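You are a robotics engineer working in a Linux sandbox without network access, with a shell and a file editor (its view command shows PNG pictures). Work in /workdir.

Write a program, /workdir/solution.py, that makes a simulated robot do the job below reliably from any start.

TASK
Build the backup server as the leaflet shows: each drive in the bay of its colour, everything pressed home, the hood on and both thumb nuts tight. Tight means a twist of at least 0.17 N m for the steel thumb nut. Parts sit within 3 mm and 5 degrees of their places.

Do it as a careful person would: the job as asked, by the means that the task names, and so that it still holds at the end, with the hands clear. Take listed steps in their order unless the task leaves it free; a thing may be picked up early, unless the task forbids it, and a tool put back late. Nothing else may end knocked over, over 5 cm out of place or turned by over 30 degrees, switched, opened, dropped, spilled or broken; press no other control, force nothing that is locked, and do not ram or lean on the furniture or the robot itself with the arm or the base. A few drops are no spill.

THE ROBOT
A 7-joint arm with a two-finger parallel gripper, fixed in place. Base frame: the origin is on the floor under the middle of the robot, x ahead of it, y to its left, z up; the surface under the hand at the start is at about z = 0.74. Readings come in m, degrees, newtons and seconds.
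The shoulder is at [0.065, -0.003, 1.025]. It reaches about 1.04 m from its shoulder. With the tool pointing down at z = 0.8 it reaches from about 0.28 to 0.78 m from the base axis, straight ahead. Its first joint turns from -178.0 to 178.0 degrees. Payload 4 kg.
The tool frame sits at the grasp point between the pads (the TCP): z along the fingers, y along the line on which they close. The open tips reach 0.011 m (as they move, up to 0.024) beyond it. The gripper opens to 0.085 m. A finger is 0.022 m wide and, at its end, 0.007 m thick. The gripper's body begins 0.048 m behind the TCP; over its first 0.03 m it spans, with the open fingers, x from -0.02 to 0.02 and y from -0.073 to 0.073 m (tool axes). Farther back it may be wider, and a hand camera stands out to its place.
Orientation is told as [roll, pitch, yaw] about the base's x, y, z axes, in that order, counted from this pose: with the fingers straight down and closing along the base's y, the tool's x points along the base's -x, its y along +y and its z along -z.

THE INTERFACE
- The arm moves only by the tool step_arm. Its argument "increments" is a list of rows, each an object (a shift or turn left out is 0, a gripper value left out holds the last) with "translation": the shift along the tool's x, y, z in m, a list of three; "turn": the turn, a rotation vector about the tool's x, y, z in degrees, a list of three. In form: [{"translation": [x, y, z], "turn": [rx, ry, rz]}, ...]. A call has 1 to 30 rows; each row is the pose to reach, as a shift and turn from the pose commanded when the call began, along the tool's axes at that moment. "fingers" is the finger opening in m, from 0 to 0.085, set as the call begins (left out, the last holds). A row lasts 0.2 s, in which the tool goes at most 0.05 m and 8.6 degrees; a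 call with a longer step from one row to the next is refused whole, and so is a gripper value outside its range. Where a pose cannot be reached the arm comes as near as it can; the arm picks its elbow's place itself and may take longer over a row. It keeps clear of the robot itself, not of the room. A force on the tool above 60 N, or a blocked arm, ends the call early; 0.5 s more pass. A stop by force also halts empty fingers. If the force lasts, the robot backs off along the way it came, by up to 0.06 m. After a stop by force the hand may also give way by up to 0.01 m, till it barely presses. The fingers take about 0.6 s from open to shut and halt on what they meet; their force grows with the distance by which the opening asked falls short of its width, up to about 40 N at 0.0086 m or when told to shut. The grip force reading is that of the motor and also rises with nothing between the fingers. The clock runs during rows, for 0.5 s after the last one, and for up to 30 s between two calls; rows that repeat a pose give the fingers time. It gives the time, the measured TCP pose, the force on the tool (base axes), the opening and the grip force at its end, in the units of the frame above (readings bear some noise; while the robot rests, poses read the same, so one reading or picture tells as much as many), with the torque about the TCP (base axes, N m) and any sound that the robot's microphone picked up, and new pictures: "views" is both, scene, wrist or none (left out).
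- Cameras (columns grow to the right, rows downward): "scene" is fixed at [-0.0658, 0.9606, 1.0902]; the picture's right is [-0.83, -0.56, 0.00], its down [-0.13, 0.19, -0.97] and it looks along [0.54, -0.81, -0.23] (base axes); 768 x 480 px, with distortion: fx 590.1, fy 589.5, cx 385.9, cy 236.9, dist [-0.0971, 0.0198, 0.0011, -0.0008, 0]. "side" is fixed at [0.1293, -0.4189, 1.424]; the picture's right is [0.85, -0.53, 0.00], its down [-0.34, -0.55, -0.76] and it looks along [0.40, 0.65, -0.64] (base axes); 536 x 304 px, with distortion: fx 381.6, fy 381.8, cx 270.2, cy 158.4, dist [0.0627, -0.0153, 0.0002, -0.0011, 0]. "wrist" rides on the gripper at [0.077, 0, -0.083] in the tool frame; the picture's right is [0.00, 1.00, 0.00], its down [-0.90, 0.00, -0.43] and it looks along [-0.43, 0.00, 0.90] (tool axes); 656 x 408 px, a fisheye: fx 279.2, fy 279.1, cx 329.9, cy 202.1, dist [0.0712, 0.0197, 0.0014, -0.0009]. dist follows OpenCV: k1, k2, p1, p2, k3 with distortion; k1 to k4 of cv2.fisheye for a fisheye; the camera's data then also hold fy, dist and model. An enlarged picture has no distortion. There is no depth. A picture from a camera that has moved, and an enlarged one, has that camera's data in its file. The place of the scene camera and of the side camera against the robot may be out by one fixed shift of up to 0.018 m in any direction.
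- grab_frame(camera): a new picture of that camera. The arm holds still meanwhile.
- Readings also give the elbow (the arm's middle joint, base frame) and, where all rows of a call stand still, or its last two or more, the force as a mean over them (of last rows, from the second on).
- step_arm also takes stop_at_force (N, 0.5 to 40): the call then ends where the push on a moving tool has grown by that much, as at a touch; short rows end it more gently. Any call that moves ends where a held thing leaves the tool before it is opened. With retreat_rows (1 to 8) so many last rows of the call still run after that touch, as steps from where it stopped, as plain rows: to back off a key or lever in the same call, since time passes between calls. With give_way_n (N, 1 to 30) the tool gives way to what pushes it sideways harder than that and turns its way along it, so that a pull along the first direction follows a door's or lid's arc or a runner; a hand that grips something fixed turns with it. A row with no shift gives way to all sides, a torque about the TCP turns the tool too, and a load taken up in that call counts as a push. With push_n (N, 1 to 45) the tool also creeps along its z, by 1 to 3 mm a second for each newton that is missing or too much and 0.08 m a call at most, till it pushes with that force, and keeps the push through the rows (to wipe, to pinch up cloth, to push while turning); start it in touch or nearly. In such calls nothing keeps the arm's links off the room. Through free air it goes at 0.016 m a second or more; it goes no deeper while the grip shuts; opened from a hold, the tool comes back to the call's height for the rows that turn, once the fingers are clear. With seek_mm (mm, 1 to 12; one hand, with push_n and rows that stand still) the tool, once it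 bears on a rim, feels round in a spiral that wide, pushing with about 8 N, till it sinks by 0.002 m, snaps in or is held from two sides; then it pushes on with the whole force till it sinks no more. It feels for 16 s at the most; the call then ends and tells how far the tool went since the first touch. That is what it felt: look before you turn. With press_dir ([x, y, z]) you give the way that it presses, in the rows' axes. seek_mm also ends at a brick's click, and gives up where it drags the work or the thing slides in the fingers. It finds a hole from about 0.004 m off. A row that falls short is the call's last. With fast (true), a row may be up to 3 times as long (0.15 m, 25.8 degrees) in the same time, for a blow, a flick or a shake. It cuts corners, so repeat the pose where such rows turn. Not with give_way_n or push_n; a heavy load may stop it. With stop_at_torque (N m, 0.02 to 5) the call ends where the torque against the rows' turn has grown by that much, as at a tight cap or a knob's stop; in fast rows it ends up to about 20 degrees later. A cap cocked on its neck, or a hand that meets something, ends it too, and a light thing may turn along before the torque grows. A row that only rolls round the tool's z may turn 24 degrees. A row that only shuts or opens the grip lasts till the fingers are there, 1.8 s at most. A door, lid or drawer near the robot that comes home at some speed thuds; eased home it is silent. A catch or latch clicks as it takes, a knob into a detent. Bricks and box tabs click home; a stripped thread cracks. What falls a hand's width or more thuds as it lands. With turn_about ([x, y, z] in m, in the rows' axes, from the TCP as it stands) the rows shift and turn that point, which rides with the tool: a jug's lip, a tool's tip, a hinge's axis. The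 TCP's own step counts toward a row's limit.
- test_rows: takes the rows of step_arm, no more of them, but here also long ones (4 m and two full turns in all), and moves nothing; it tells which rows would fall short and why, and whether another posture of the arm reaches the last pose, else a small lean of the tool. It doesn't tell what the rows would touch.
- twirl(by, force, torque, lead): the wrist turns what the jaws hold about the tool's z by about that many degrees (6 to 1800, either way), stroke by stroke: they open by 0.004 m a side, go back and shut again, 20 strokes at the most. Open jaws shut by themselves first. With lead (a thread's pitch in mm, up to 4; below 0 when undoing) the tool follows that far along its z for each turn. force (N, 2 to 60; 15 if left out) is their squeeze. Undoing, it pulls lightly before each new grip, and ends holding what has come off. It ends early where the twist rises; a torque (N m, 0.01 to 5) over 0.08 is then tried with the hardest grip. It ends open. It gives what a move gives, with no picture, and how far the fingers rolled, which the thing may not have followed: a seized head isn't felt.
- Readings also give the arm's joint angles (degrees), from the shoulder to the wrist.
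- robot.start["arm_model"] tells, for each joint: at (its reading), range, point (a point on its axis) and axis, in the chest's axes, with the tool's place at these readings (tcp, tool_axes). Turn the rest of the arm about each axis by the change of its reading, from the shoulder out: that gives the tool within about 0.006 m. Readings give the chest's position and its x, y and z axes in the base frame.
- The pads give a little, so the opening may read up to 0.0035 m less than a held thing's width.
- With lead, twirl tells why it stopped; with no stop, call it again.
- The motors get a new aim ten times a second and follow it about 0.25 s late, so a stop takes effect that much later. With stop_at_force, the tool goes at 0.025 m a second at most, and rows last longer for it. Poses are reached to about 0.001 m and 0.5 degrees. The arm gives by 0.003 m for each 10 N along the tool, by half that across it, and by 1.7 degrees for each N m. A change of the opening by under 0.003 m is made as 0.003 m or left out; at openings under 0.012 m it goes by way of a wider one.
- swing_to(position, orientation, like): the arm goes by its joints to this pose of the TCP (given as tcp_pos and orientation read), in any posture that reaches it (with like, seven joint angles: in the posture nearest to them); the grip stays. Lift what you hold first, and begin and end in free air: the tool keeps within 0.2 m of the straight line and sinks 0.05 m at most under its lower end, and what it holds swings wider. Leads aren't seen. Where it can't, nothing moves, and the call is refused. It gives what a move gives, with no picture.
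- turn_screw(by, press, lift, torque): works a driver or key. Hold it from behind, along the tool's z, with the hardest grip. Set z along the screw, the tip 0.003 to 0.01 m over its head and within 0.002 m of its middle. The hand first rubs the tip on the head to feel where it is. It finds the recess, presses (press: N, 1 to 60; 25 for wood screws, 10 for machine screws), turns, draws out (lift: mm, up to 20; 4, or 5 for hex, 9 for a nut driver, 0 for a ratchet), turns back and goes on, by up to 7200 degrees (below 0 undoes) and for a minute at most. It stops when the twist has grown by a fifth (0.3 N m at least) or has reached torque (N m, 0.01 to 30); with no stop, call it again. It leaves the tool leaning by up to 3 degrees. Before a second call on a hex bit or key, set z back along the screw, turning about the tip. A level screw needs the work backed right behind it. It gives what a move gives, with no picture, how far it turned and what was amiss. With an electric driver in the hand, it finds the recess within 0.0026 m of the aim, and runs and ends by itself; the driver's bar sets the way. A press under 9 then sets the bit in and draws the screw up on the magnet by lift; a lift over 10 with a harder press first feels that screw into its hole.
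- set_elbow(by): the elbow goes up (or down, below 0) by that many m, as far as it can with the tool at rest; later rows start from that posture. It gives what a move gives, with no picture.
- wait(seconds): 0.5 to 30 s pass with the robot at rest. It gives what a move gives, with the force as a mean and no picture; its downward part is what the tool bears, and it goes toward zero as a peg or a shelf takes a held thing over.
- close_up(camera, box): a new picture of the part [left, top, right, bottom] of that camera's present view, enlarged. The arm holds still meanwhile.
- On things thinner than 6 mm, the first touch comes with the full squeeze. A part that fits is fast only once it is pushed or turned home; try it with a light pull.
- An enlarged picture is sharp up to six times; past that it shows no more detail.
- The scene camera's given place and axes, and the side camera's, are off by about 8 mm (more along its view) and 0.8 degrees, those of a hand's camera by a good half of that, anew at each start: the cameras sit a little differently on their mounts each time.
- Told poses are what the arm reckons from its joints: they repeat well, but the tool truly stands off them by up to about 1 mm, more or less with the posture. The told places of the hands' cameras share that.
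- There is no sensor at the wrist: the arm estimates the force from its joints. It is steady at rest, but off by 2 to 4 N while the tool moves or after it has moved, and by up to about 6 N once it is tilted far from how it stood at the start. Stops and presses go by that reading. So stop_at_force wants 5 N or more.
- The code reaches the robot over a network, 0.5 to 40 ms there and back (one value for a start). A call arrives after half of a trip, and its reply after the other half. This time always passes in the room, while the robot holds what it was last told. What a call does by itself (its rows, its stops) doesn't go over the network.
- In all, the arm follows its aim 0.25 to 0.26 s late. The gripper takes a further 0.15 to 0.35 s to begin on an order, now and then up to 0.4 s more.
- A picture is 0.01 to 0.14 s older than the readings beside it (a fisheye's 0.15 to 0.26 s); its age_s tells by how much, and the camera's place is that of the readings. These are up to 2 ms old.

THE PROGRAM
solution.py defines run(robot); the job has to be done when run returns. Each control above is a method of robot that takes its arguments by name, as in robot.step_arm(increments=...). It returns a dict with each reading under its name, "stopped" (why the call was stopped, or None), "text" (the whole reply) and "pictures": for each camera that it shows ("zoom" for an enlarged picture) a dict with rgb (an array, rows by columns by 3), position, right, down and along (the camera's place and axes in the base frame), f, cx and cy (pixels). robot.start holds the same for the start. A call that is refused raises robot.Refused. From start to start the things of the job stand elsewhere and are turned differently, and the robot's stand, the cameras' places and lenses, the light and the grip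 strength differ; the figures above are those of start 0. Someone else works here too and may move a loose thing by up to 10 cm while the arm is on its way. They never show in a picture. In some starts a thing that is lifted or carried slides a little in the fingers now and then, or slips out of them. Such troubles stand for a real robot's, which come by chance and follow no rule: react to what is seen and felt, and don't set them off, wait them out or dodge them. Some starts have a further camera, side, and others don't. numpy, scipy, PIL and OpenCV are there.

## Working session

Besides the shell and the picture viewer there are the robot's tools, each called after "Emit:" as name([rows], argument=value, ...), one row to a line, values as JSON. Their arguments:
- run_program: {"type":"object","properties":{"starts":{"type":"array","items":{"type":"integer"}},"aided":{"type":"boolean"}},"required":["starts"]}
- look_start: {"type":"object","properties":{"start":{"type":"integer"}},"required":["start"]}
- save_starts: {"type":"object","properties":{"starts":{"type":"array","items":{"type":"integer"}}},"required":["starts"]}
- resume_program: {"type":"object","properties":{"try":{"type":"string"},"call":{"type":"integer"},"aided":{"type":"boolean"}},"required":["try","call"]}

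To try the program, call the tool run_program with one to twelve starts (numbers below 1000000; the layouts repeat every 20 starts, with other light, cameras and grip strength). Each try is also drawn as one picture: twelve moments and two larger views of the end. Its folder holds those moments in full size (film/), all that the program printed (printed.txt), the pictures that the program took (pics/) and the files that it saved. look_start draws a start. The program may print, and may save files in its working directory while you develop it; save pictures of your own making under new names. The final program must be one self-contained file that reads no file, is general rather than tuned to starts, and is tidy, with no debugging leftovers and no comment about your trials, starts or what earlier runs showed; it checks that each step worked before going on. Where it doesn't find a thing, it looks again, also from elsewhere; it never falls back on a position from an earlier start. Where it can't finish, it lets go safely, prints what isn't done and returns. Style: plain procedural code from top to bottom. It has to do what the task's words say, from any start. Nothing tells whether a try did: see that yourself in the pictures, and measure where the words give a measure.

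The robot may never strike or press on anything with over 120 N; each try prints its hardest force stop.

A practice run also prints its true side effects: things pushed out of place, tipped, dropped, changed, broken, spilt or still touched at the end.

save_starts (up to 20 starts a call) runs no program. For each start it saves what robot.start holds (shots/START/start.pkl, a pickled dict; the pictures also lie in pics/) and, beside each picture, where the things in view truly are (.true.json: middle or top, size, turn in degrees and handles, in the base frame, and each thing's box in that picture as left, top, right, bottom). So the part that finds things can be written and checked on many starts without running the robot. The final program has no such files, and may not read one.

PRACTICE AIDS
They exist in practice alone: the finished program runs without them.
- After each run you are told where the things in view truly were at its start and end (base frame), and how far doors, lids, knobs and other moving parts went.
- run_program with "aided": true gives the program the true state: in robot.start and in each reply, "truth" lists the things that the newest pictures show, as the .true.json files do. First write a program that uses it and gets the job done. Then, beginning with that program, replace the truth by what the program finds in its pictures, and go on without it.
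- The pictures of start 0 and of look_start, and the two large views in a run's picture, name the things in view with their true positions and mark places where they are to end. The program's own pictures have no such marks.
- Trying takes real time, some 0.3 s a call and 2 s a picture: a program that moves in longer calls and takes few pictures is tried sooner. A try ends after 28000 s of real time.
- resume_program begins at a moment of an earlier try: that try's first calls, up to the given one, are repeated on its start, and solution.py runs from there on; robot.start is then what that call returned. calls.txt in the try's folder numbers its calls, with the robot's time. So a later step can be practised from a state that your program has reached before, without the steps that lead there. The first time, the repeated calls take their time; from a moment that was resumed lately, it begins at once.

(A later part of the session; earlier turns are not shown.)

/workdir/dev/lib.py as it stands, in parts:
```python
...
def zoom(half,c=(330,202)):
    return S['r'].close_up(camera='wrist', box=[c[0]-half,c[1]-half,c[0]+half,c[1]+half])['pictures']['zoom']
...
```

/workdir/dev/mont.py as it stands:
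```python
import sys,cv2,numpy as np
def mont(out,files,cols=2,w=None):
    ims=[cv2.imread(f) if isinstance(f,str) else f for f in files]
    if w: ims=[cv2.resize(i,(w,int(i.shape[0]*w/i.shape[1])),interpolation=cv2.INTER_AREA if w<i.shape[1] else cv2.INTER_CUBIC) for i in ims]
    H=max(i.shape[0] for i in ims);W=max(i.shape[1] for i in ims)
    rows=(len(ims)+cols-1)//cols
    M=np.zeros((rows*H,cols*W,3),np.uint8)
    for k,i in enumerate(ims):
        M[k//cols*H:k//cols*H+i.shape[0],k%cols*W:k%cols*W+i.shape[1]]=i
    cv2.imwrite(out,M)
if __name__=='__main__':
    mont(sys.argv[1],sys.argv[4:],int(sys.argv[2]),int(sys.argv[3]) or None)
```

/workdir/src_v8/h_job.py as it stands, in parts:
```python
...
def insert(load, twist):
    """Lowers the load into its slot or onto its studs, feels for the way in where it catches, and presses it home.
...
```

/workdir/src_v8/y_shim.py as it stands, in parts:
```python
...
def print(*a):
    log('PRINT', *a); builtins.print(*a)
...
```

Emit:
run_program(starts=[170,171,172,173,174,175,176,177,178,179], aided=false)

```text
start 170: the program ran to its end; ended at 1351 s after 427 calls; force stops 0; side effects: none; picture: runs/045_start170/film.png
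truly, at the start (base frame, m): cooling fan middle [0.537, -0.105, 0.778], turned -84.0 degrees; dust filter middle [0.55, -0.135, 0.785], turned -90.0 degrees; clear server hood middle [0.68, 0.413, 0.825], turned -90.0 degrees; memory module middle [0.535, 0.35, 0.763], turned -90.0 degrees; memory module middle [0.485, 0.35, 0.763], turned -90.0 degrees; heat sink middle [0.532, 0.269, 0.764], turned -91.0 degrees; boot stick middle [0.55, -0.205, 0.77], turned -90.0 degrees; red disk drive middle [0.695, -0.097, 0.798], turned -90.0 degrees; orange disk drive middle [0.695, -0.238, 0.798], turned -90.0 degrees; yellow disk drive middle [0.695, -0.191, 0.798], turned -90.0 degrees; green disk drive middle [0.695, -0.05, 0.798], turned -90.0 degrees; blue disk drive middle [0.695, -0.144, 0.798], turned -90.0 degrees; steel thumb nut middle [0.435, 0.013, 0.749], turned -121.0 degrees; steel thumb nut middle [0.507, 0.116, 0.755], turned 143.0 degrees; blue work board middle [0.61, 0.13, 0.753], turned -90.0 degrees; server base middle [0.66, 0.13, 0.823], turned -90.0 degrees
truly, at the end (base frame, m): cooling fan middle [0.678, 0.06, 0.808], turned -90.0 degrees; dust filter middle [0.678, 0.029, 0.815], turned -90.0 degrees; clear server hood middle [0.66, 0.13, 0.839], turned -90.0 degrees; memory module middle [0.602, 0.182, 0.793], turned -89.0 degrees; memory module middle [0.629, 0.182, 0.793], turned -89.0 degrees; heat sink middle [0.615, 0.1, 0.794], turned -90.0 degrees; boot stick middle [0.61, 0.04, 0.8], turned -90.0 degrees; red disk drive middle [0.688, 0.228, 0.828], turned -90.0 degrees; orange disk drive middle [0.688, 0.195, 0.828], turned -90.0 degrees; yellow disk drive middle [0.688, 0.162, 0.828], turned -90.0 degrees; green disk drive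 middle [0.688, 0.129, 0.828], turned -90.0 degrees; blue disk drive middle [0.688, 0.096, 0.828], turned -90.0 degrees; steel thumb nut middle [0.721, 0.024, 0.896], turned -108.0 degrees; steel thumb nut middle [0.599, 0.236, 0.896], turned 116.0 degrees; server base middle [0.66, 0.13, 0.823], turned -90.0 degrees; blue work board middle [0.61, 0.13, 0.753], turned -90.0 degrees
The server is built.

start 171: the program ran to its end; ended at 1310 s after 426 calls; force stops 0; side effects: none; picture: runs/045_start171/film.png
truly, at the start (base frame, m): cooling fan middle [0.55, -0.07, 0.778], turned -90.0 degrees; dust filter middle [0.55, -0.135, 0.785], turned -90.0 degrees; clear server hood middle [0.68, 0.413, 0.825], turned -90.0 degrees; memory module middle [0.535, 0.35, 0.763], turned -90.0 degrees; memory module middle [0.485, 0.35, 0.763], turned -90.0 degrees; heat sink middle [0.519, 0.427, 0.764], turned 113.0 degrees; boot stick middle [0.55, -0.205, 0.77], turned -90.0 degrees; red disk drive middle [0.695, -0.097, 0.798], turned -90.0 degrees; orange disk drive middle [0.695, -0.238, 0.798], turned -90.0 degrees; yellow disk drive middle [0.695, -0.191, 0.798], turned -90.0 degrees; green disk drive middle [0.695, -0.05, 0.798], turned -90.0 degrees; blue disk drive middle [0.695, -0.144, 0.798], turned -90.0 degrees; steel thumb nut middle [0.43, 0.208, 0.751], turned 100.0 degrees; steel thumb nut middle [0.522, 0.061, 0.755], turned 89.0 degrees; blue work board middle [0.61, 0.13, 0.753], turned -90.0 degrees; server base middle [0.66, 0.13, 0.823], turned -90.0 degrees
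truly, at the end (base frame, m): cooling fan middle [0.678, 0.06, 0.808], turned -90.0 degrees; dust filter middle [0.678, 0.029, 0.816], turned -90.0 degrees; clear server hood middle [0.66, 0.13, 0.839], turned -89.0 degrees; memory module middle [0.602, 0.182, 0.793], turned -89.0 degrees; memory module middle [0.629, 0.182, 0.793], turned -89.0 degrees; heat sink middle [0.615, 0.1, 0.794], turned 90.0 degrees; boot stick middle [0.61, 0.04, 0.8], turned -89.0 degrees; red disk drive middle [0.687, 0.228, 0.828], turned -89.0 degrees; orange disk drive middle [0.688, 0.195, 0.828], turned -90.0 degrees; yellow disk drive middle [0.688, 0.162, 0.828], turned -90.0 degrees; green disk drive middle [0.688, 0.129, 0.828], turned -90.0 degrees; blue disk drive middle [0.688, 0.096, 0.828], turned -90.0 degrees; steel thumb nut middle [0.721, 0.024, 0.896], turned 9.0 degrees; steel thumb nut middle [0.598, 0.235, 0.896], turned 52.0 degrees; server base middle [0.66, 0.13, 0.823], turned -90.0 degrees; blue work board middle [0.61, 0.13, 0.753], turned -90.0 degrees
The server is built.

start 172: the program ran to its end; ended at 1329 s after 418 calls; force stops 0; side effects: none; picture: runs/045_start172/film.png
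truly, at the start (base frame, m): cooling fan middle [0.397, 0.02, 0.778], turned 175.0 degrees; dust filter middle [0.45, -0.085, 0.785], turned -90.0 degrees; clear server hood middle [0.58, 0.463, 0.825], turned -90.0 degrees; memory module middle [0.435, 0.4, 0.763], turned -90.0 degrees; memory module middle [0.385, 0.4, 0.763], turned -90.0 degrees; heat sink middle [0.435, 0.495, 0.764], turned 48.0 degrees; boot stick middle [0.45, -0.155, 0.77], turned -90.0 degrees; red disk drive middle [0.595, -0.047, 0.798], turned -90.0 degrees; orange disk drive middle [0.595, -0.188, 0.798], turned -90.0 degrees; yellow disk drive middle [0.595, -0.141, 0.798], turned -90.0 degrees; green disk drive middle [0.595, 0.0, 0.798], turned -90.0 degrees; blue disk drive middle [0.595, -0.094, 0.798], turned -90.0 degrees; steel thumb nut middle [0.335, 0.291, 0.749], turned 2.0 degrees; steel thumb nut middle [0.442, 0.101, 0.755], turned -109.0 degrees; server base middle [0.56, 0.18, 0.823], turned -90.0 degrees; blue work board middle [0.51, 0.18, 0.753], turned -90.0 degrees
truly, at the end (base frame, m): cooling fan middle [0.578, 0.11, 0.808], turned 90.0 degrees; dust filter middle [0.578, 0.079, 0.815], turned -90.0 degrees; clear server hood middle [0.56, 0.18, 0.839], turned -90.0 degrees; memory module middle [0.502, 0.232, 0.793], turned -89.0 degrees; memory module middle [0.529, 0.232, 0.793], turned -90.0 degrees; heat sink middle [0.515, 0.15, 0.794], turned -90.0 degrees; boot stick middle [0.51, 0.09, 0.8], turned -90.0 degrees; red disk drive middle [0.588, 0.278, 0.828], turned -91.0 degrees; orange disk drive middle [0.588, 0.245, 0.828], turned -90.0 degrees; yellow disk drive middle [0.588, 0.212, 0.828], turned -90.0 degrees; green disk drive middle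 [0.588, 0.179, 0.828], turned -90.0 degrees; blue disk drive middle [0.588, 0.146, 0.828], turned -90.0 degrees; steel thumb nut middle [0.621, 0.074, 0.896], turned -23.0 degrees; steel thumb nut middle [0.499, 0.286, 0.896], turned -131.0 degrees; server base middle [0.56, 0.18, 0.823], turned -90.0 degrees; server leaflet middle [0.803, 0.241, 0.873], turned -96.0 degrees
The server is built.

start 173: the program ran to its end; ended at 1304 s after 411 calls; force stops 0; side effects: none; picture: runs/045_start173/film.png
truly, at the start (base frame, m): cooling fan middle [0.41, 0.206, 0.778], turned -61.0 degrees; dust filter middle [0.45, -0.035, 0.785], turned -90.0 degrees; clear server hood middle [0.58, 0.513, 0.825], turned -90.0 degrees; memory module middle [0.435, 0.45, 0.763], turned -90.0 degrees; memory module middle [0.385, 0.45, 0.763], turned -90.0 degrees; heat sink middle [0.405, 0.328, 0.764], turned -135.0 degrees; boot stick middle [0.45, -0.105, 0.77], turned -90.0 degrees; red disk drive middle [0.595, 0.003, 0.798], turned -90.0 degrees; orange disk drive middle [0.595, -0.138, 0.798], turned -90.0 degrees; yellow disk drive middle [0.595, -0.091, 0.798], turned -90.0 degrees; green disk drive middle [0.595, 0.05, 0.798], turned -90.0 degrees; blue disk drive middle [0.595, -0.044, 0.798], turned -90.0 degrees; steel thumb nut middle [0.335, 0.219, 0.749], turned 135.0 degrees; steel thumb nut middle [0.394, 0.081, 0.755], turned 8.0 degrees; duster middle [0.727, -0.292, 0.756], its own corners [[0.853, -0.213, 0.741], [0.766, -0.273, 0.74], [0.664, -0.359, 0.741], [0.789, -0.329, 0.758]], 27% lying open
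truly, at the end (base frame, m): cooling fan middle [0.578, 0.16, 0.808], turned -90.0 degrees; dust filter middle [0.578, 0.129, 0.816], turned -91.0 degrees; clear server hood middle [0.56, 0.23, 0.839], turned -90.0 degrees; memory module middle [0.502, 0.282, 0.793], turned -90.0 degrees; memory module middle [0.529, 0.282, 0.793], turned -90.0 degrees; heat sink middle [0.515, 0.2, 0.794], turned -90.0 degrees; boot stick middle [0.51, 0.14, 0.8], turned -90.0 degrees; red disk drive middle [0.588, 0.328, 0.828], turned -90.0 degrees; orange disk drive middle [0.588, 0.295, 0.828], turned -90.0 degrees; yellow disk drive middle [0.588, 0.262, 0.828], turned -90.0 degrees; green disk drive middle [0.588, 0.229, 0.828], turned -90.0 degrees; blue disk drive middle [0.588, 0.196, 0.828], turned -90.0 degrees; steel thumb nut middle [0.621, 0.124, 0.896], turned 102.0 degrees; steel thumb nut middle [0.499, 0.336, 0.896], turned -10.0 degrees; server leaflet middle [0.812, 0.159, 0.873], turned -82.0 degrees; server base middle [0.56, 0.23, 0.823], turned -90.0 degrees
The server is built.

start 174: the program ran to its end; ended at 1353 s after 439 calls; force stops 0; side effects: none; picture: runs/045_start174/film.png
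truly, at the start (base frame, m): cooling fan middle [0.529, 0.001, 0.778], turned 94.0 degrees; dust filter middle [0.55, -0.035, 0.785], turned -90.0 degrees; clear server hood middle [0.68, 0.513, 0.825], turned -90.0 degrees; memory module middle [0.535, 0.45, 0.763], turned -90.0 degrees; memory module middle [0.485, 0.45, 0.763], turned -90.0 degrees; heat sink middle [0.538, 0.538, 0.764], turned 37.0 degrees; boot stick middle [0.55, -0.105, 0.77], turned -90.0 degrees; red disk drive middle [0.695, 0.003, 0.798], turned -90.0 degrees; orange disk drive middle [0.695, -0.138, 0.798], turned -90.0 degrees; yellow disk drive middle [0.695, -0.091, 0.798], turned -90.0 degrees; green disk drive middle [0.695, 0.05, 0.798], turned -90.0 degrees; blue disk drive middle [0.695, -0.044, 0.798], turned -90.0 degrees; steel thumb nut middle [0.465, 0.341, 0.755], turned -151.0 degrees; steel thumb nut middle [0.491, 0.138, 0.755], turned 82.0 degrees; blue work board middle [0.61, 0.23, 0.753], turned -90.0 degrees
truly, at the end (base frame, m): cooling fan middle [0.678, 0.16, 0.808], turned 90.0 degrees; dust filter middle [0.678, 0.129, 0.816], turned -90.0 degrees; clear server hood middle [0.66, 0.23, 0.839], turned -90.0 degrees; memory module middle [0.629, 0.282, 0.793], turned -90.0 degrees; memory module middle [0.602, 0.282, 0.793], turned -90.0 degrees; heat sink middle [0.615, 0.2, 0.794], turned 90.0 degrees; boot stick middle [0.61, 0.14, 0.8], turned -90.0 degrees; red disk drive middle [0.688, 0.328, 0.828], turned -90.0 degrees; orange disk drive middle [0.688, 0.295, 0.828], turned -90.0 degrees; yellow disk drive middle [0.688, 0.262, 0.828], turned -90.0 degrees; green disk drive middle [0.688, 0.229, 0.828], turned -90.0 degrees; blue disk drive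 middle [0.688, 0.196, 0.828], turned -90.0 degrees; steel thumb nut middle [0.599, 0.336, 0.896], turned -175.0 degrees; steel thumb nut middle [0.721, 0.124, 0.896], turned 75.0 degrees; server base middle [0.66, 0.23, 0.823], turned -90.0 degrees; server leaflet middle [0.916, 0.183, 0.873], turned -99.0 degrees
The server is built.

start 175: the program ran to its end; ended at 1436 s after 454 calls; force stops 0; side effects: none; picture: runs/045_start175/film.png
truly, at the start (base frame, m): cooling fan middle [0.5, -0.07, 0.778], turned -90.0 degrees; dust filter middle [0.5, -0.135, 0.785], turned -90.0 degrees; clear server hood middle [0.63, 0.413, 0.825], turned -90.0 degrees; memory module middle [0.485, 0.35, 0.763], turned -90.0 degrees; memory module middle [0.435, 0.35, 0.763], turned -90.0 degrees; heat sink middle [0.511, 0.462, 0.764], turned 46.0 degrees; boot stick middle [0.5, -0.205, 0.77], turned -90.0 degrees; red disk drive middle [0.645, -0.097, 0.798], turned -90.0 degrees; orange disk drive middle [0.645, -0.238, 0.798], turned -90.0 degrees; yellow disk drive middle [0.645, -0.191, 0.798], turned -90.0 degrees; green disk drive middle [0.645, -0.05, 0.798], turned -90.0 degrees; blue disk drive middle [0.645, -0.144, 0.798], turned -90.0 degrees; steel thumb nut middle [0.402, 0.227, 0.755], turned 38.0 degrees; steel thumb nut middle [0.475, 0.007, 0.755], turned -31.0 degrees
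truly, at the end (base frame, m): cooling fan middle [0.628, 0.06, 0.808], turned -90.0 degrees; dust filter middle [0.628, 0.029, 0.815], turned -90.0 degrees; clear server hood middle [0.61, 0.13, 0.839], turned -90.0 degrees; memory module middle [0.552, 0.182, 0.793], turned -89.0 degrees; memory module middle [0.579, 0.182, 0.793], turned -89.0 degrees; heat sink middle [0.565, 0.1, 0.794], turned 90.0 degrees; boot stick middle [0.56, 0.04, 0.8], turned -90.0 degrees; red disk drive middle [0.638, 0.228, 0.828], turned -90.0 degrees; orange disk drive middle [0.638, 0.195, 0.828], turned -90.0 degrees; yellow disk drive middle [0.638, 0.162, 0.828], turned -90.0 degrees; green disk drive middle [0.638, 0.129, 0.828], turned -90.0 degrees; blue disk drive middle [0.638, 0.096, 0.828], turned -90.0 degrees; steel thumb nut middle [0.671, 0.024, 0.896], turned 8.0 degrees; steel thumb nut middle [0.549, 0.236, 0.896], turned -38.0 degrees; server leaflet middle [0.859, 0.116, 0.873], turned -84.0 degrees; server base middle [0.61, 0.13, 0.823], turned -90.0 degrees
The server is built.

start 176: the program ran to its end; ended at 2134 s after 715 calls; force stops 0; side effects: none; picture: runs/045_start176/film.png
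truly, at the start (base frame, m): cooling fan middle [0.387, 0.29, 0.778], turned 42.0 degrees; dust filter middle [0.4, 0.065, 0.785], turned -90.0 degrees; clear server hood middle [0.577, 0.667, 0.825], turned 166.0 degrees; memory module middle [0.385, 0.55, 0.763], turned -90.0 degrees; memory module middle [0.335, 0.55, 0.763], turned -90.0 degrees; heat sink middle [0.354, 0.632, 0.764], turned -80.0 degrees; boot stick middle [0.4, -0.005, 0.77], turned -90.0 degrees; red disk drive middle [0.545, 0.103, 0.798], turned -90.0 degrees; orange disk drive middle [0.545, -0.038, 0.798], turned -90.0 degrees; yellow disk drive middle [0.545, 0.009, 0.798], turned -90.0 degrees; green disk drive middle [0.545, 0.15, 0.798], turned -90.0 degrees; blue disk drive middle [0.545, 0.056, 0.798], turned -90.0 degrees; steel thumb nut middle [0.287, 0.375, 0.751], turned -65.0 degrees; steel thumb nut middle [0.331, 0.135, 0.755], turned -62.0 degrees; duster middle [0.677, -0.192, 0.756], its own corners [[0.803, -0.113, 0.741], [0.716, -0.173, 0.74], [0.614, -0.259, 0.741], [0.74, -0.229, 0.758]], 27% lying open; server base middle [0.51, 0.33, 0.823], turned -90.0 degrees
truly, at the end (base frame, m): cooling fan middle [0.528, 0.26, 0.808], turned 90.0 degrees; dust filter middle [0.528, 0.229, 0.815], turned -90.0 degrees; clear server hood middle [0.51, 0.33, 0.839], turned -90.0 degrees; memory module middle [0.479, 0.382, 0.793], turned -90.0 degrees; memory module middle [0.452, 0.382, 0.793], turned -90.0 degrees; heat sink middle [0.465, 0.3, 0.794], turned -91.0 degrees; boot stick middle [0.46, 0.24, 0.8], turned -90.0 degrees; red disk drive middle [0.538, 0.428, 0.828], turned -90.0 degrees; orange disk drive middle [0.538, 0.395, 0.828], turned -90.0 degrees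; yellow disk drive middle [0.538, 0.362, 0.828], turned -90.0 degrees; green disk drive middle [0.538, 0.329, 0.828], turned -90.0 degrees; blue disk drive middle [0.538, 0.296, 0.828], turned -90.0 degrees; steel thumb nut middle [0.571, 0.224, 0.896], turned -164.0 degrees; steel thumb nut middle [0.449, 0.436, 0.896], turned -65.0 degrees; server leaflet middle [0.734, 0.325, 0.873], turned -90.0 degrees; server base middle [0.51, 0.33, 0.823], turned -90.0 degrees
The server is built.

start 177: the program ran to its end; ended at 1272 s after 407 calls; force stops 0; side effects: none; picture: runs/045_start177/film.png
truly, at the start (base frame, m): cooling fan middle [0.52, 0.067, 0.778], turned 171.0 degrees; dust filter middle [0.45, 0.015, 0.785], turned -90.0 degrees; clear server hood middle [0.58, 0.563, 0.825], turned -90.0 degrees; memory module middle [0.435, 0.5, 0.763], turned -90.0 degrees; memory module middle [0.385, 0.5, 0.763], turned -90.0 degrees; heat sink middle [0.421, 0.424, 0.764], turned 137.0 degrees; boot stick middle [0.45, -0.055, 0.77], turned -90.0 degrees; red disk drive middle [0.595, 0.053, 0.798], turned -90.0 degrees; orange disk drive middle [0.595, -0.088, 0.798], turned -90.0 degrees; yellow disk drive middle [0.595, -0.041, 0.798], turned -90.0 degrees; green disk drive middle [0.595, 0.1, 0.798], turned -90.0 degrees; blue disk drive middle [0.595, 0.006, 0.798], turned -90.0 degrees; steel thumb nut middle [0.335, 0.274, 0.749], turned -50.0 degrees; steel thumb nut middle [0.388, 0.161, 0.755], turned -132.0 degrees; blue work board middle [0.51, 0.28, 0.753], turned -90.0 degrees; server base middle [0.56, 0.28, 0.823], turned -90.0 degrees
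truly, at the end (base frame, m): cooling fan middle [0.578, 0.21, 0.808], turned -90.0 degrees; dust filter middle [0.578, 0.179, 0.816], turned -90.0 degrees; clear server hood middle [0.56, 0.28, 0.839], turned -90.0 degrees; memory module middle [0.502, 0.332, 0.793], turned -90.0 degrees; memory module middle [0.529, 0.332, 0.793], turned -90.0 degrees; heat sink middle [0.515, 0.25, 0.794], turned 90.0 degrees; boot stick middle [0.51, 0.19, 0.8], turned -90.0 degrees; red disk drive middle [0.588, 0.378, 0.828], turned -90.0 degrees; orange disk drive middle [0.588, 0.345, 0.828], turned -90.0 degrees; yellow disk drive middle [0.588, 0.312, 0.828], turned -90.0 degrees; green disk drive middle [0.588, 0.279, 0.828], turned -90.0 degrees; blue disk drive middle [0.588, 0.246, 0.828], turned -90.0 degrees; steel thumb nut middle [0.621, 0.174, 0.896], turned -77.0 degrees; steel thumb nut middle [0.499, 0.386, 0.896], turned -150.0 degrees; server base middle [0.56, 0.28, 0.823], turned -90.0 degrees; server leaflet middle [0.813, 0.293, 0.873], turned -81.0 degrees
The server is built.

start 178: the program ran to its end; ended at 1353 s after 423 calls; force stops 0; side effects: none; picture: runs/045_start178/film.png
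truly, at the start (base frame, m): cooling fan middle [0.515, 0.127, 0.778], turned -123.0 degrees; dust filter middle [0.55, -0.035, 0.785], turned -90.0 degrees; clear server hood middle [0.68, 0.513, 0.825], turned -90.0 degrees; memory module middle [0.535, 0.45, 0.763], turned -90.0 degrees; memory module middle [0.485, 0.45, 0.763], turned -90.0 degrees; heat sink middle [0.537, 0.543, 0.764], turned -124.0 degrees; boot stick middle [0.55, -0.105, 0.77], turned -90.0 degrees; red disk drive middle [0.695, 0.003, 0.798], turned -90.0 degrees; orange disk drive middle [0.695, -0.138, 0.798], turned -90.0 degrees; yellow disk drive middle [0.695, -0.091, 0.798], turned -90.0 degrees; green disk drive middle [0.695, 0.05, 0.798], turned -90.0 degrees; blue disk drive middle [0.695, -0.044, 0.798], turned -90.0 degrees; steel thumb nut middle [0.475, 0.229, 0.755], turned -138.0 degrees; steel thumb nut middle [0.535, 0.237, 0.755], turned 176.0 degrees
truly, at the end (base frame, m): cooling fan middle [0.678, 0.16, 0.808], turned -91.0 degrees; dust filter middle [0.678, 0.129, 0.816], turned -91.0 degrees; clear server hood middle [0.661, 0.23, 0.839], turned -90.0 degrees; memory module middle [0.629, 0.282, 0.793], turned -89.0 degrees; memory module middle [0.602, 0.282, 0.793], turned -89.0 degrees; heat sink middle [0.615, 0.2, 0.794], turned 90.0 degrees; boot stick middle [0.61, 0.14, 0.8], turned -91.0 degrees; red disk drive middle [0.688, 0.328, 0.828], turned -90.0 degrees; orange disk drive middle [0.688, 0.295, 0.828], turned -91.0 degrees; yellow disk drive middle [0.688, 0.262, 0.828], turned -90.0 degrees; green disk drive middle [0.688, 0.229, 0.828], turned -90.0 degrees; blue disk drive middle [0.688, 0.196, 0.828], turned -90.0 degrees; steel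 thumb nut middle [0.721, 0.124, 0.896], turned -167.0 degrees; steel thumb nut middle [0.599, 0.336, 0.896], turned 148.0 degrees; server base middle [0.66, 0.23, 0.823], turned -90.0 degrees; server leaflet middle [0.891, 0.27, 0.873], turned -87.0 degrees
The server is built.

start 179: the program ran to its end; ended at 1351 s after 428 calls; force stops 0; side effects: none; picture: runs/045_start179/film.png
truly, at the start (base frame, m): cooling fan middle [0.463, 0.239, 0.778], turned -100.0 degrees; dust filter middle [0.5, 0.065, 0.785], turned -90.0 degrees; clear server hood middle [0.63, 0.613, 0.825], turned -90.0 degrees; memory module middle [0.485, 0.55, 0.763], turned -90.0 degrees; memory module middle [0.435, 0.55, 0.763], turned -90.0 degrees; heat sink middle [0.47, 0.66, 0.764], turned -90.0 degrees; boot stick middle [0.5, -0.005, 0.77], turned -90.0 degrees; red disk drive middle [0.645, 0.103, 0.798], turned -90.0 degrees; orange disk drive middle [0.645, -0.038, 0.798], turned -90.0 degrees; yellow disk drive middle [0.645, 0.009, 0.798], turned -90.0 degrees; green disk drive middle [0.645, 0.15, 0.798], turned -90.0 degrees; blue disk drive middle [0.645, 0.056, 0.798], turned -90.0 degrees; steel thumb nut middle [0.495, 0.385, 0.755], turned -79.0 degrees; steel thumb nut middle [0.535, 0.159, 0.755], turned 179.0 degrees
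truly, at the end (base frame, m): cooling fan middle [0.628, 0.26, 0.808], turned -90.0 degrees; dust filter middle [0.628, 0.229, 0.816], turned -90.0 degrees; clear server hood middle [0.61, 0.33, 0.839], turned -90.0 degrees; memory module middle [0.579, 0.382, 0.793], turned -89.0 degrees; memory module middle [0.552, 0.382, 0.793], turned -89.0 degrees; heat sink middle [0.565, 0.3, 0.794], turned -90.0 degrees; boot stick middle [0.56, 0.24, 0.8], turned -89.0 degrees; red disk drive middle [0.638, 0.428, 0.828], turned -90.0 degrees; orange disk drive middle [0.638, 0.395, 0.828], turned -90.0 degrees; yellow disk drive middle [0.638, 0.362, 0.828], turned -90.0 degrees; green disk drive middle [0.638, 0.329, 0.828], turned -90.0 degrees; blue disk drive middle [0.638, 0.296, 0.828], turned -90.0 degrees; steel thumb nut middle [0.549, 0.436, 0.896], turned -99.0 degrees; steel thumb nut middle [0.671, 0.224, 0.896], turned -156.0 degrees; server leaflet middle [0.843, 0.237, 0.873], turned -93.0 degrees; server base middle [0.61, 0.33, 0.823], turned -90.0 degrees
The server is built.
```

```bash
cd /workdir; cmp solution.py sol_045.py && echo same; ls runs/045_start176; head -5 runs/045_start176/calls.txt | cut -c1-250; grep -h twirl runs/045_start170/calls.txt | cut -c1-300; for r in runs/045_start*; do echo "$r left:$(grep -c 'left the tool' $r/calls.txt) thud:$(grep -c thud $r/calls.txt) twirl:$(grep -c twirl $r/calls.txt) torque:$(grep -c 'torque asked' $r/calls.txt) crack:$(grep -c crack $r/calls.txt)"; done
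```

```text
same
calls.txt
film
film.png
pics
printed.txt
solution.py
1 2.5 s step_arm
2 10.9 s swing_to
3 13.2 s step_arm
4 13.2 s close_up
5 15.8 s step_arm
382 967.6 s twirl
383 1037.6 s twirl
384 1085.2 s twirl
418 1220.6 s twirl
419 1291.4 s twirl
420 1339.1 s twirl
runs/045_start170 left:0 thud:0 twirl:6 torque:0 crack:0
runs/045_start171 left:0 thud:0 twirl:6 torque:0 crack:0
runs/045_start172 left:0 thud:0 twirl:6 torque:0 crack:0
runs/045_start173 left:0 thud:0 twirl:6 torque:0 crack:0
runs/045_start174 left:0 thud:0 twirl:6 torque:0 crack:0
runs/045_start175 left:0 thud:0 twirl:6 torque:0 crack:0
runs/045_start176 left:0 thud:0 twirl:6 torque:0 crack:0
runs/045_start177 left:0 thud:0 twirl:6 torque:0 crack:0
runs/045_start178 left:0 thud:0 twirl:6 torque:0 crack:0
runs/045_start179 left:0 thud:0 twirl:6 torque:0 crack:0
```

View /workdir/runs/045_start176/film.png

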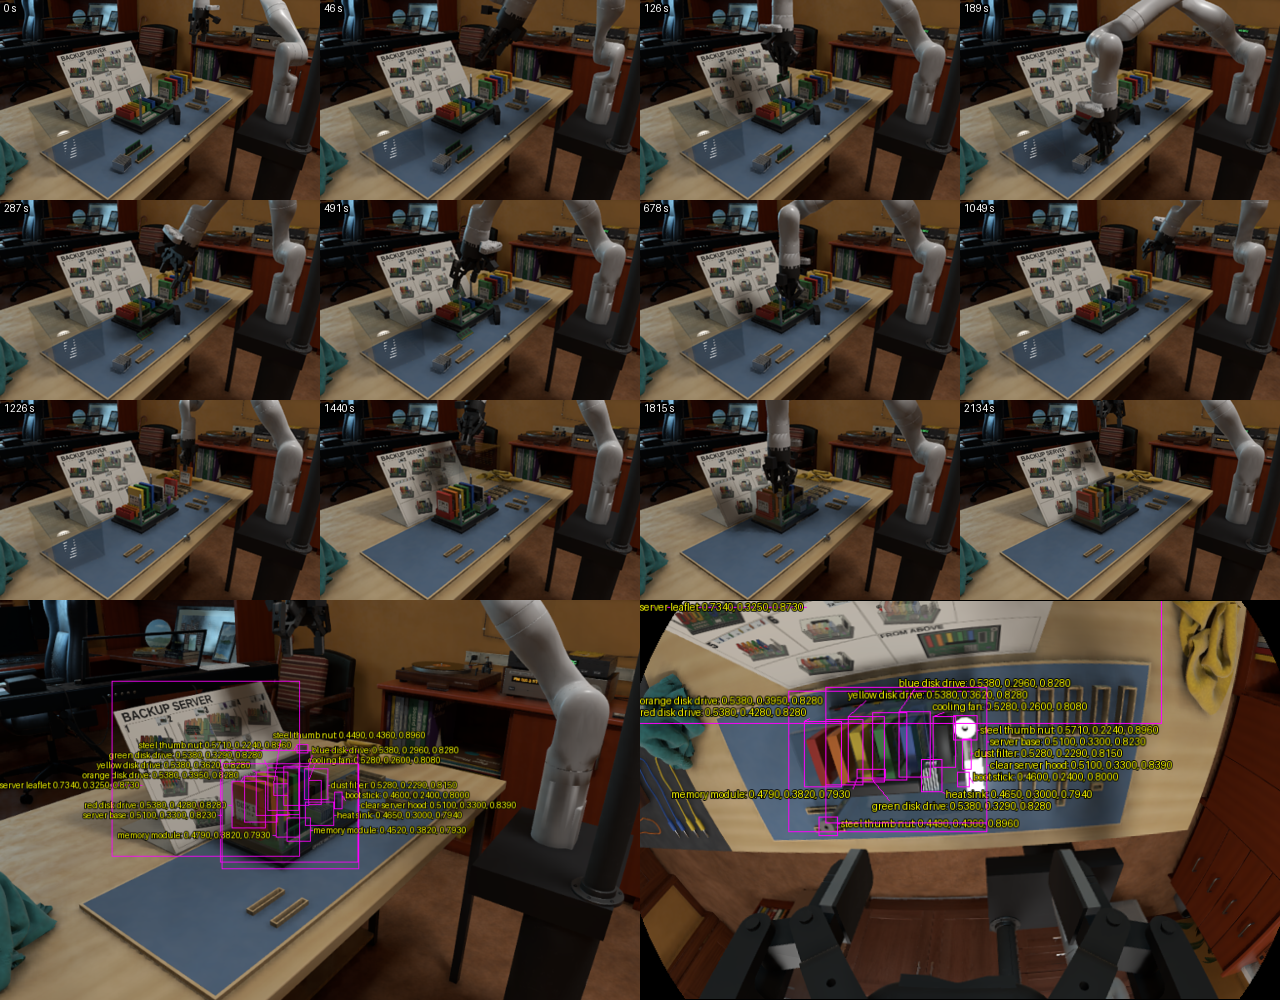

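```bash
cd /workdir && python - <<'E'
import sys,glob,os
sys.path.insert(0,'dev')
from mont import mont
run='runs/045_start176'
rows=[l.split() for l in open(run+'/calls.txt')]
calls=[(int(r[0]),float(r[1])) for r in rows if r[-1]=='close_up']
fs=sorted(glob.glob(run+'/pics/*zoom.png'),key=lambda f:int(os.path.basename(f).split('_')[0]))
print(len(calls),len(fs), sorted(os.listdir(run+'/film')))
sel=[(c,f) for c,f in zip(calls,fs) if 185<c[1]<720]
print(len(sel)); sel=sel[:10]+sel[10::max(1,(len(sel)-10)//20)][:20]
print([c for c,f in sel])
mont('v/m.png',[f for c,f in sel],6,260)
E
```

```text
207 207 ['00_0s.png', '01_46s.png', '02_126s.png', '03_189s.png', '04_287s.png', '05_491s.png', '06_678s.png', '07_1049s.png', '08_1226s.png', '09_1440s.png', '10_1815s.png', '11_2134s.png']
64
[(70, 186.7), (78, 201.7), (82, 211.2), (84, 213.8), (86, 217.6), (88, 224.3), (90, 227.1), (92, 235.0), (94, 237.1), (96, 239.9), (98, 242.0), (102, 246.3), (106, 250.8), (110, 287.2), (114, 298.8), (118, 309.8), (124, 328.6), (128, 334.9), (133, 348.5), (137, 359.1), (141, 369.6), (145, 379.7), (149, 384.1), (153, 388.4), (157, 392.8), (161, 397.9), (165, 435.3), (169, 445.1), (173, 455.0), (179, 477.4)]
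```

View /workdir/v/m.png

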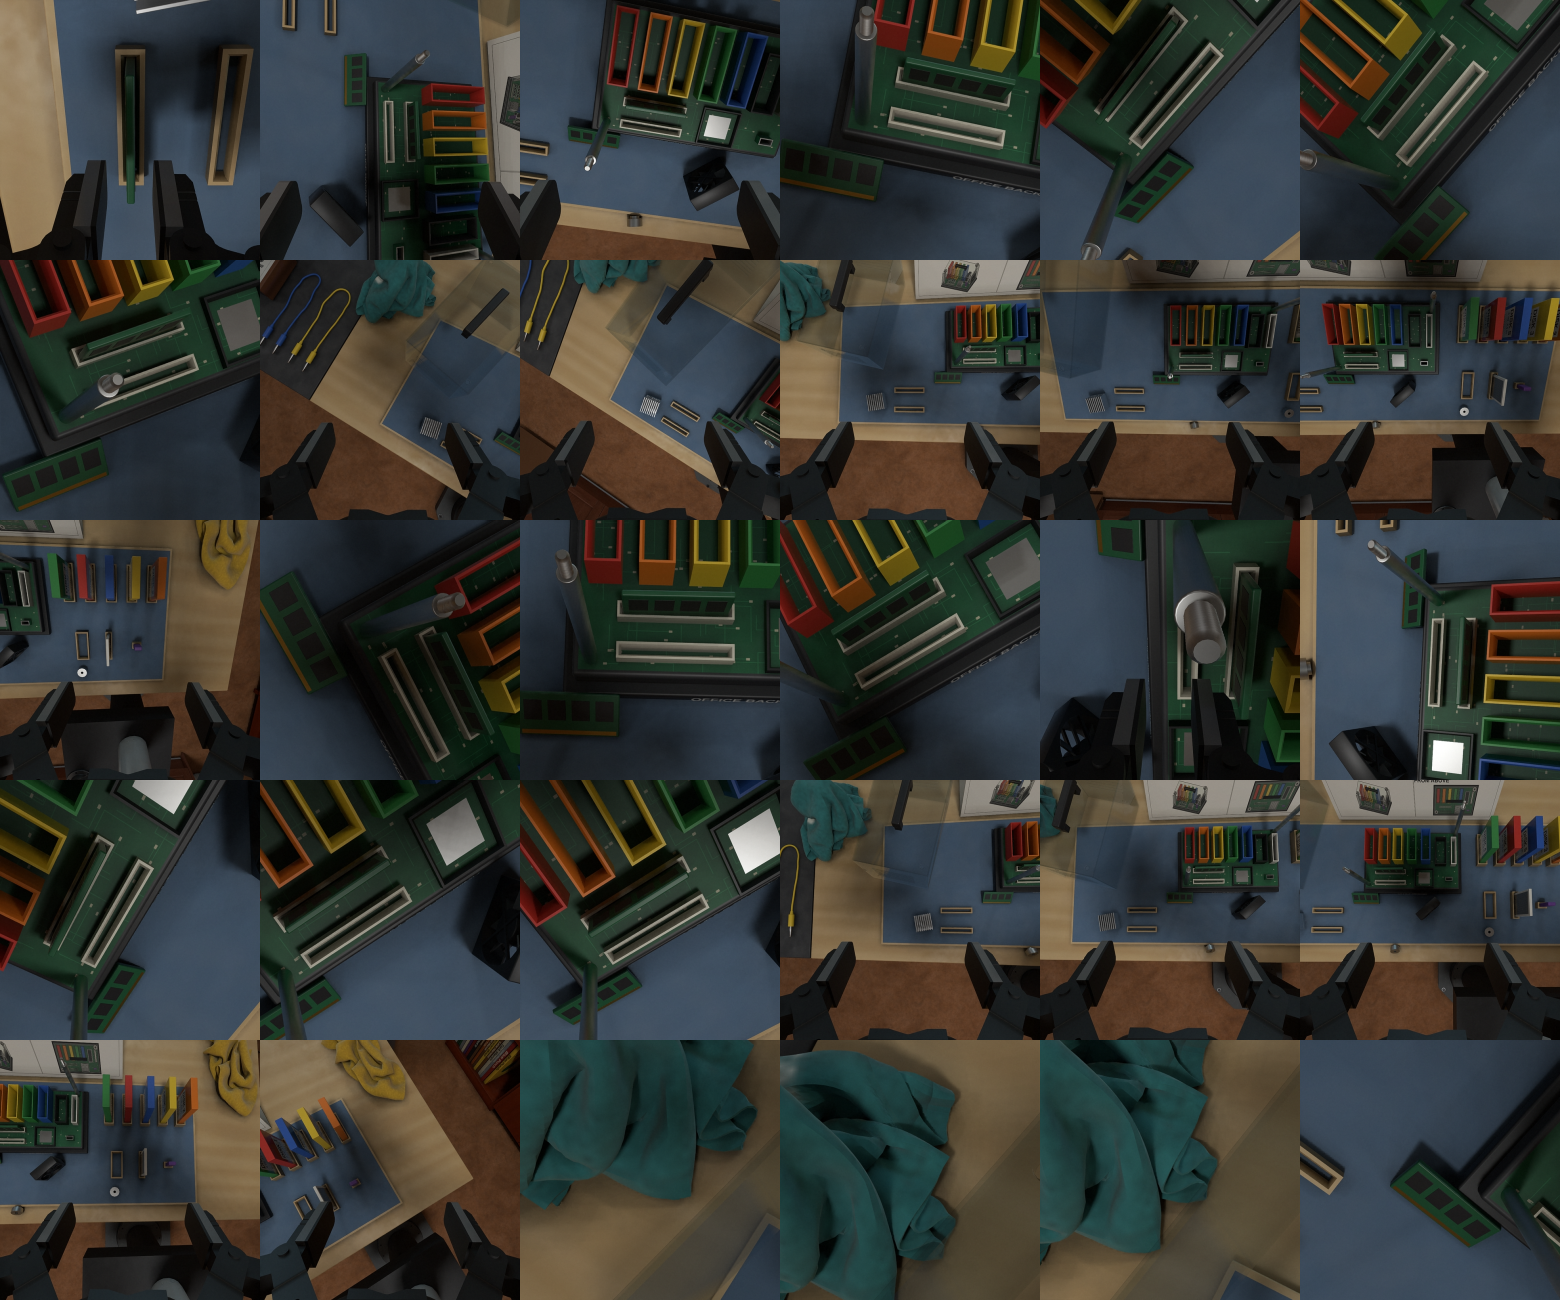

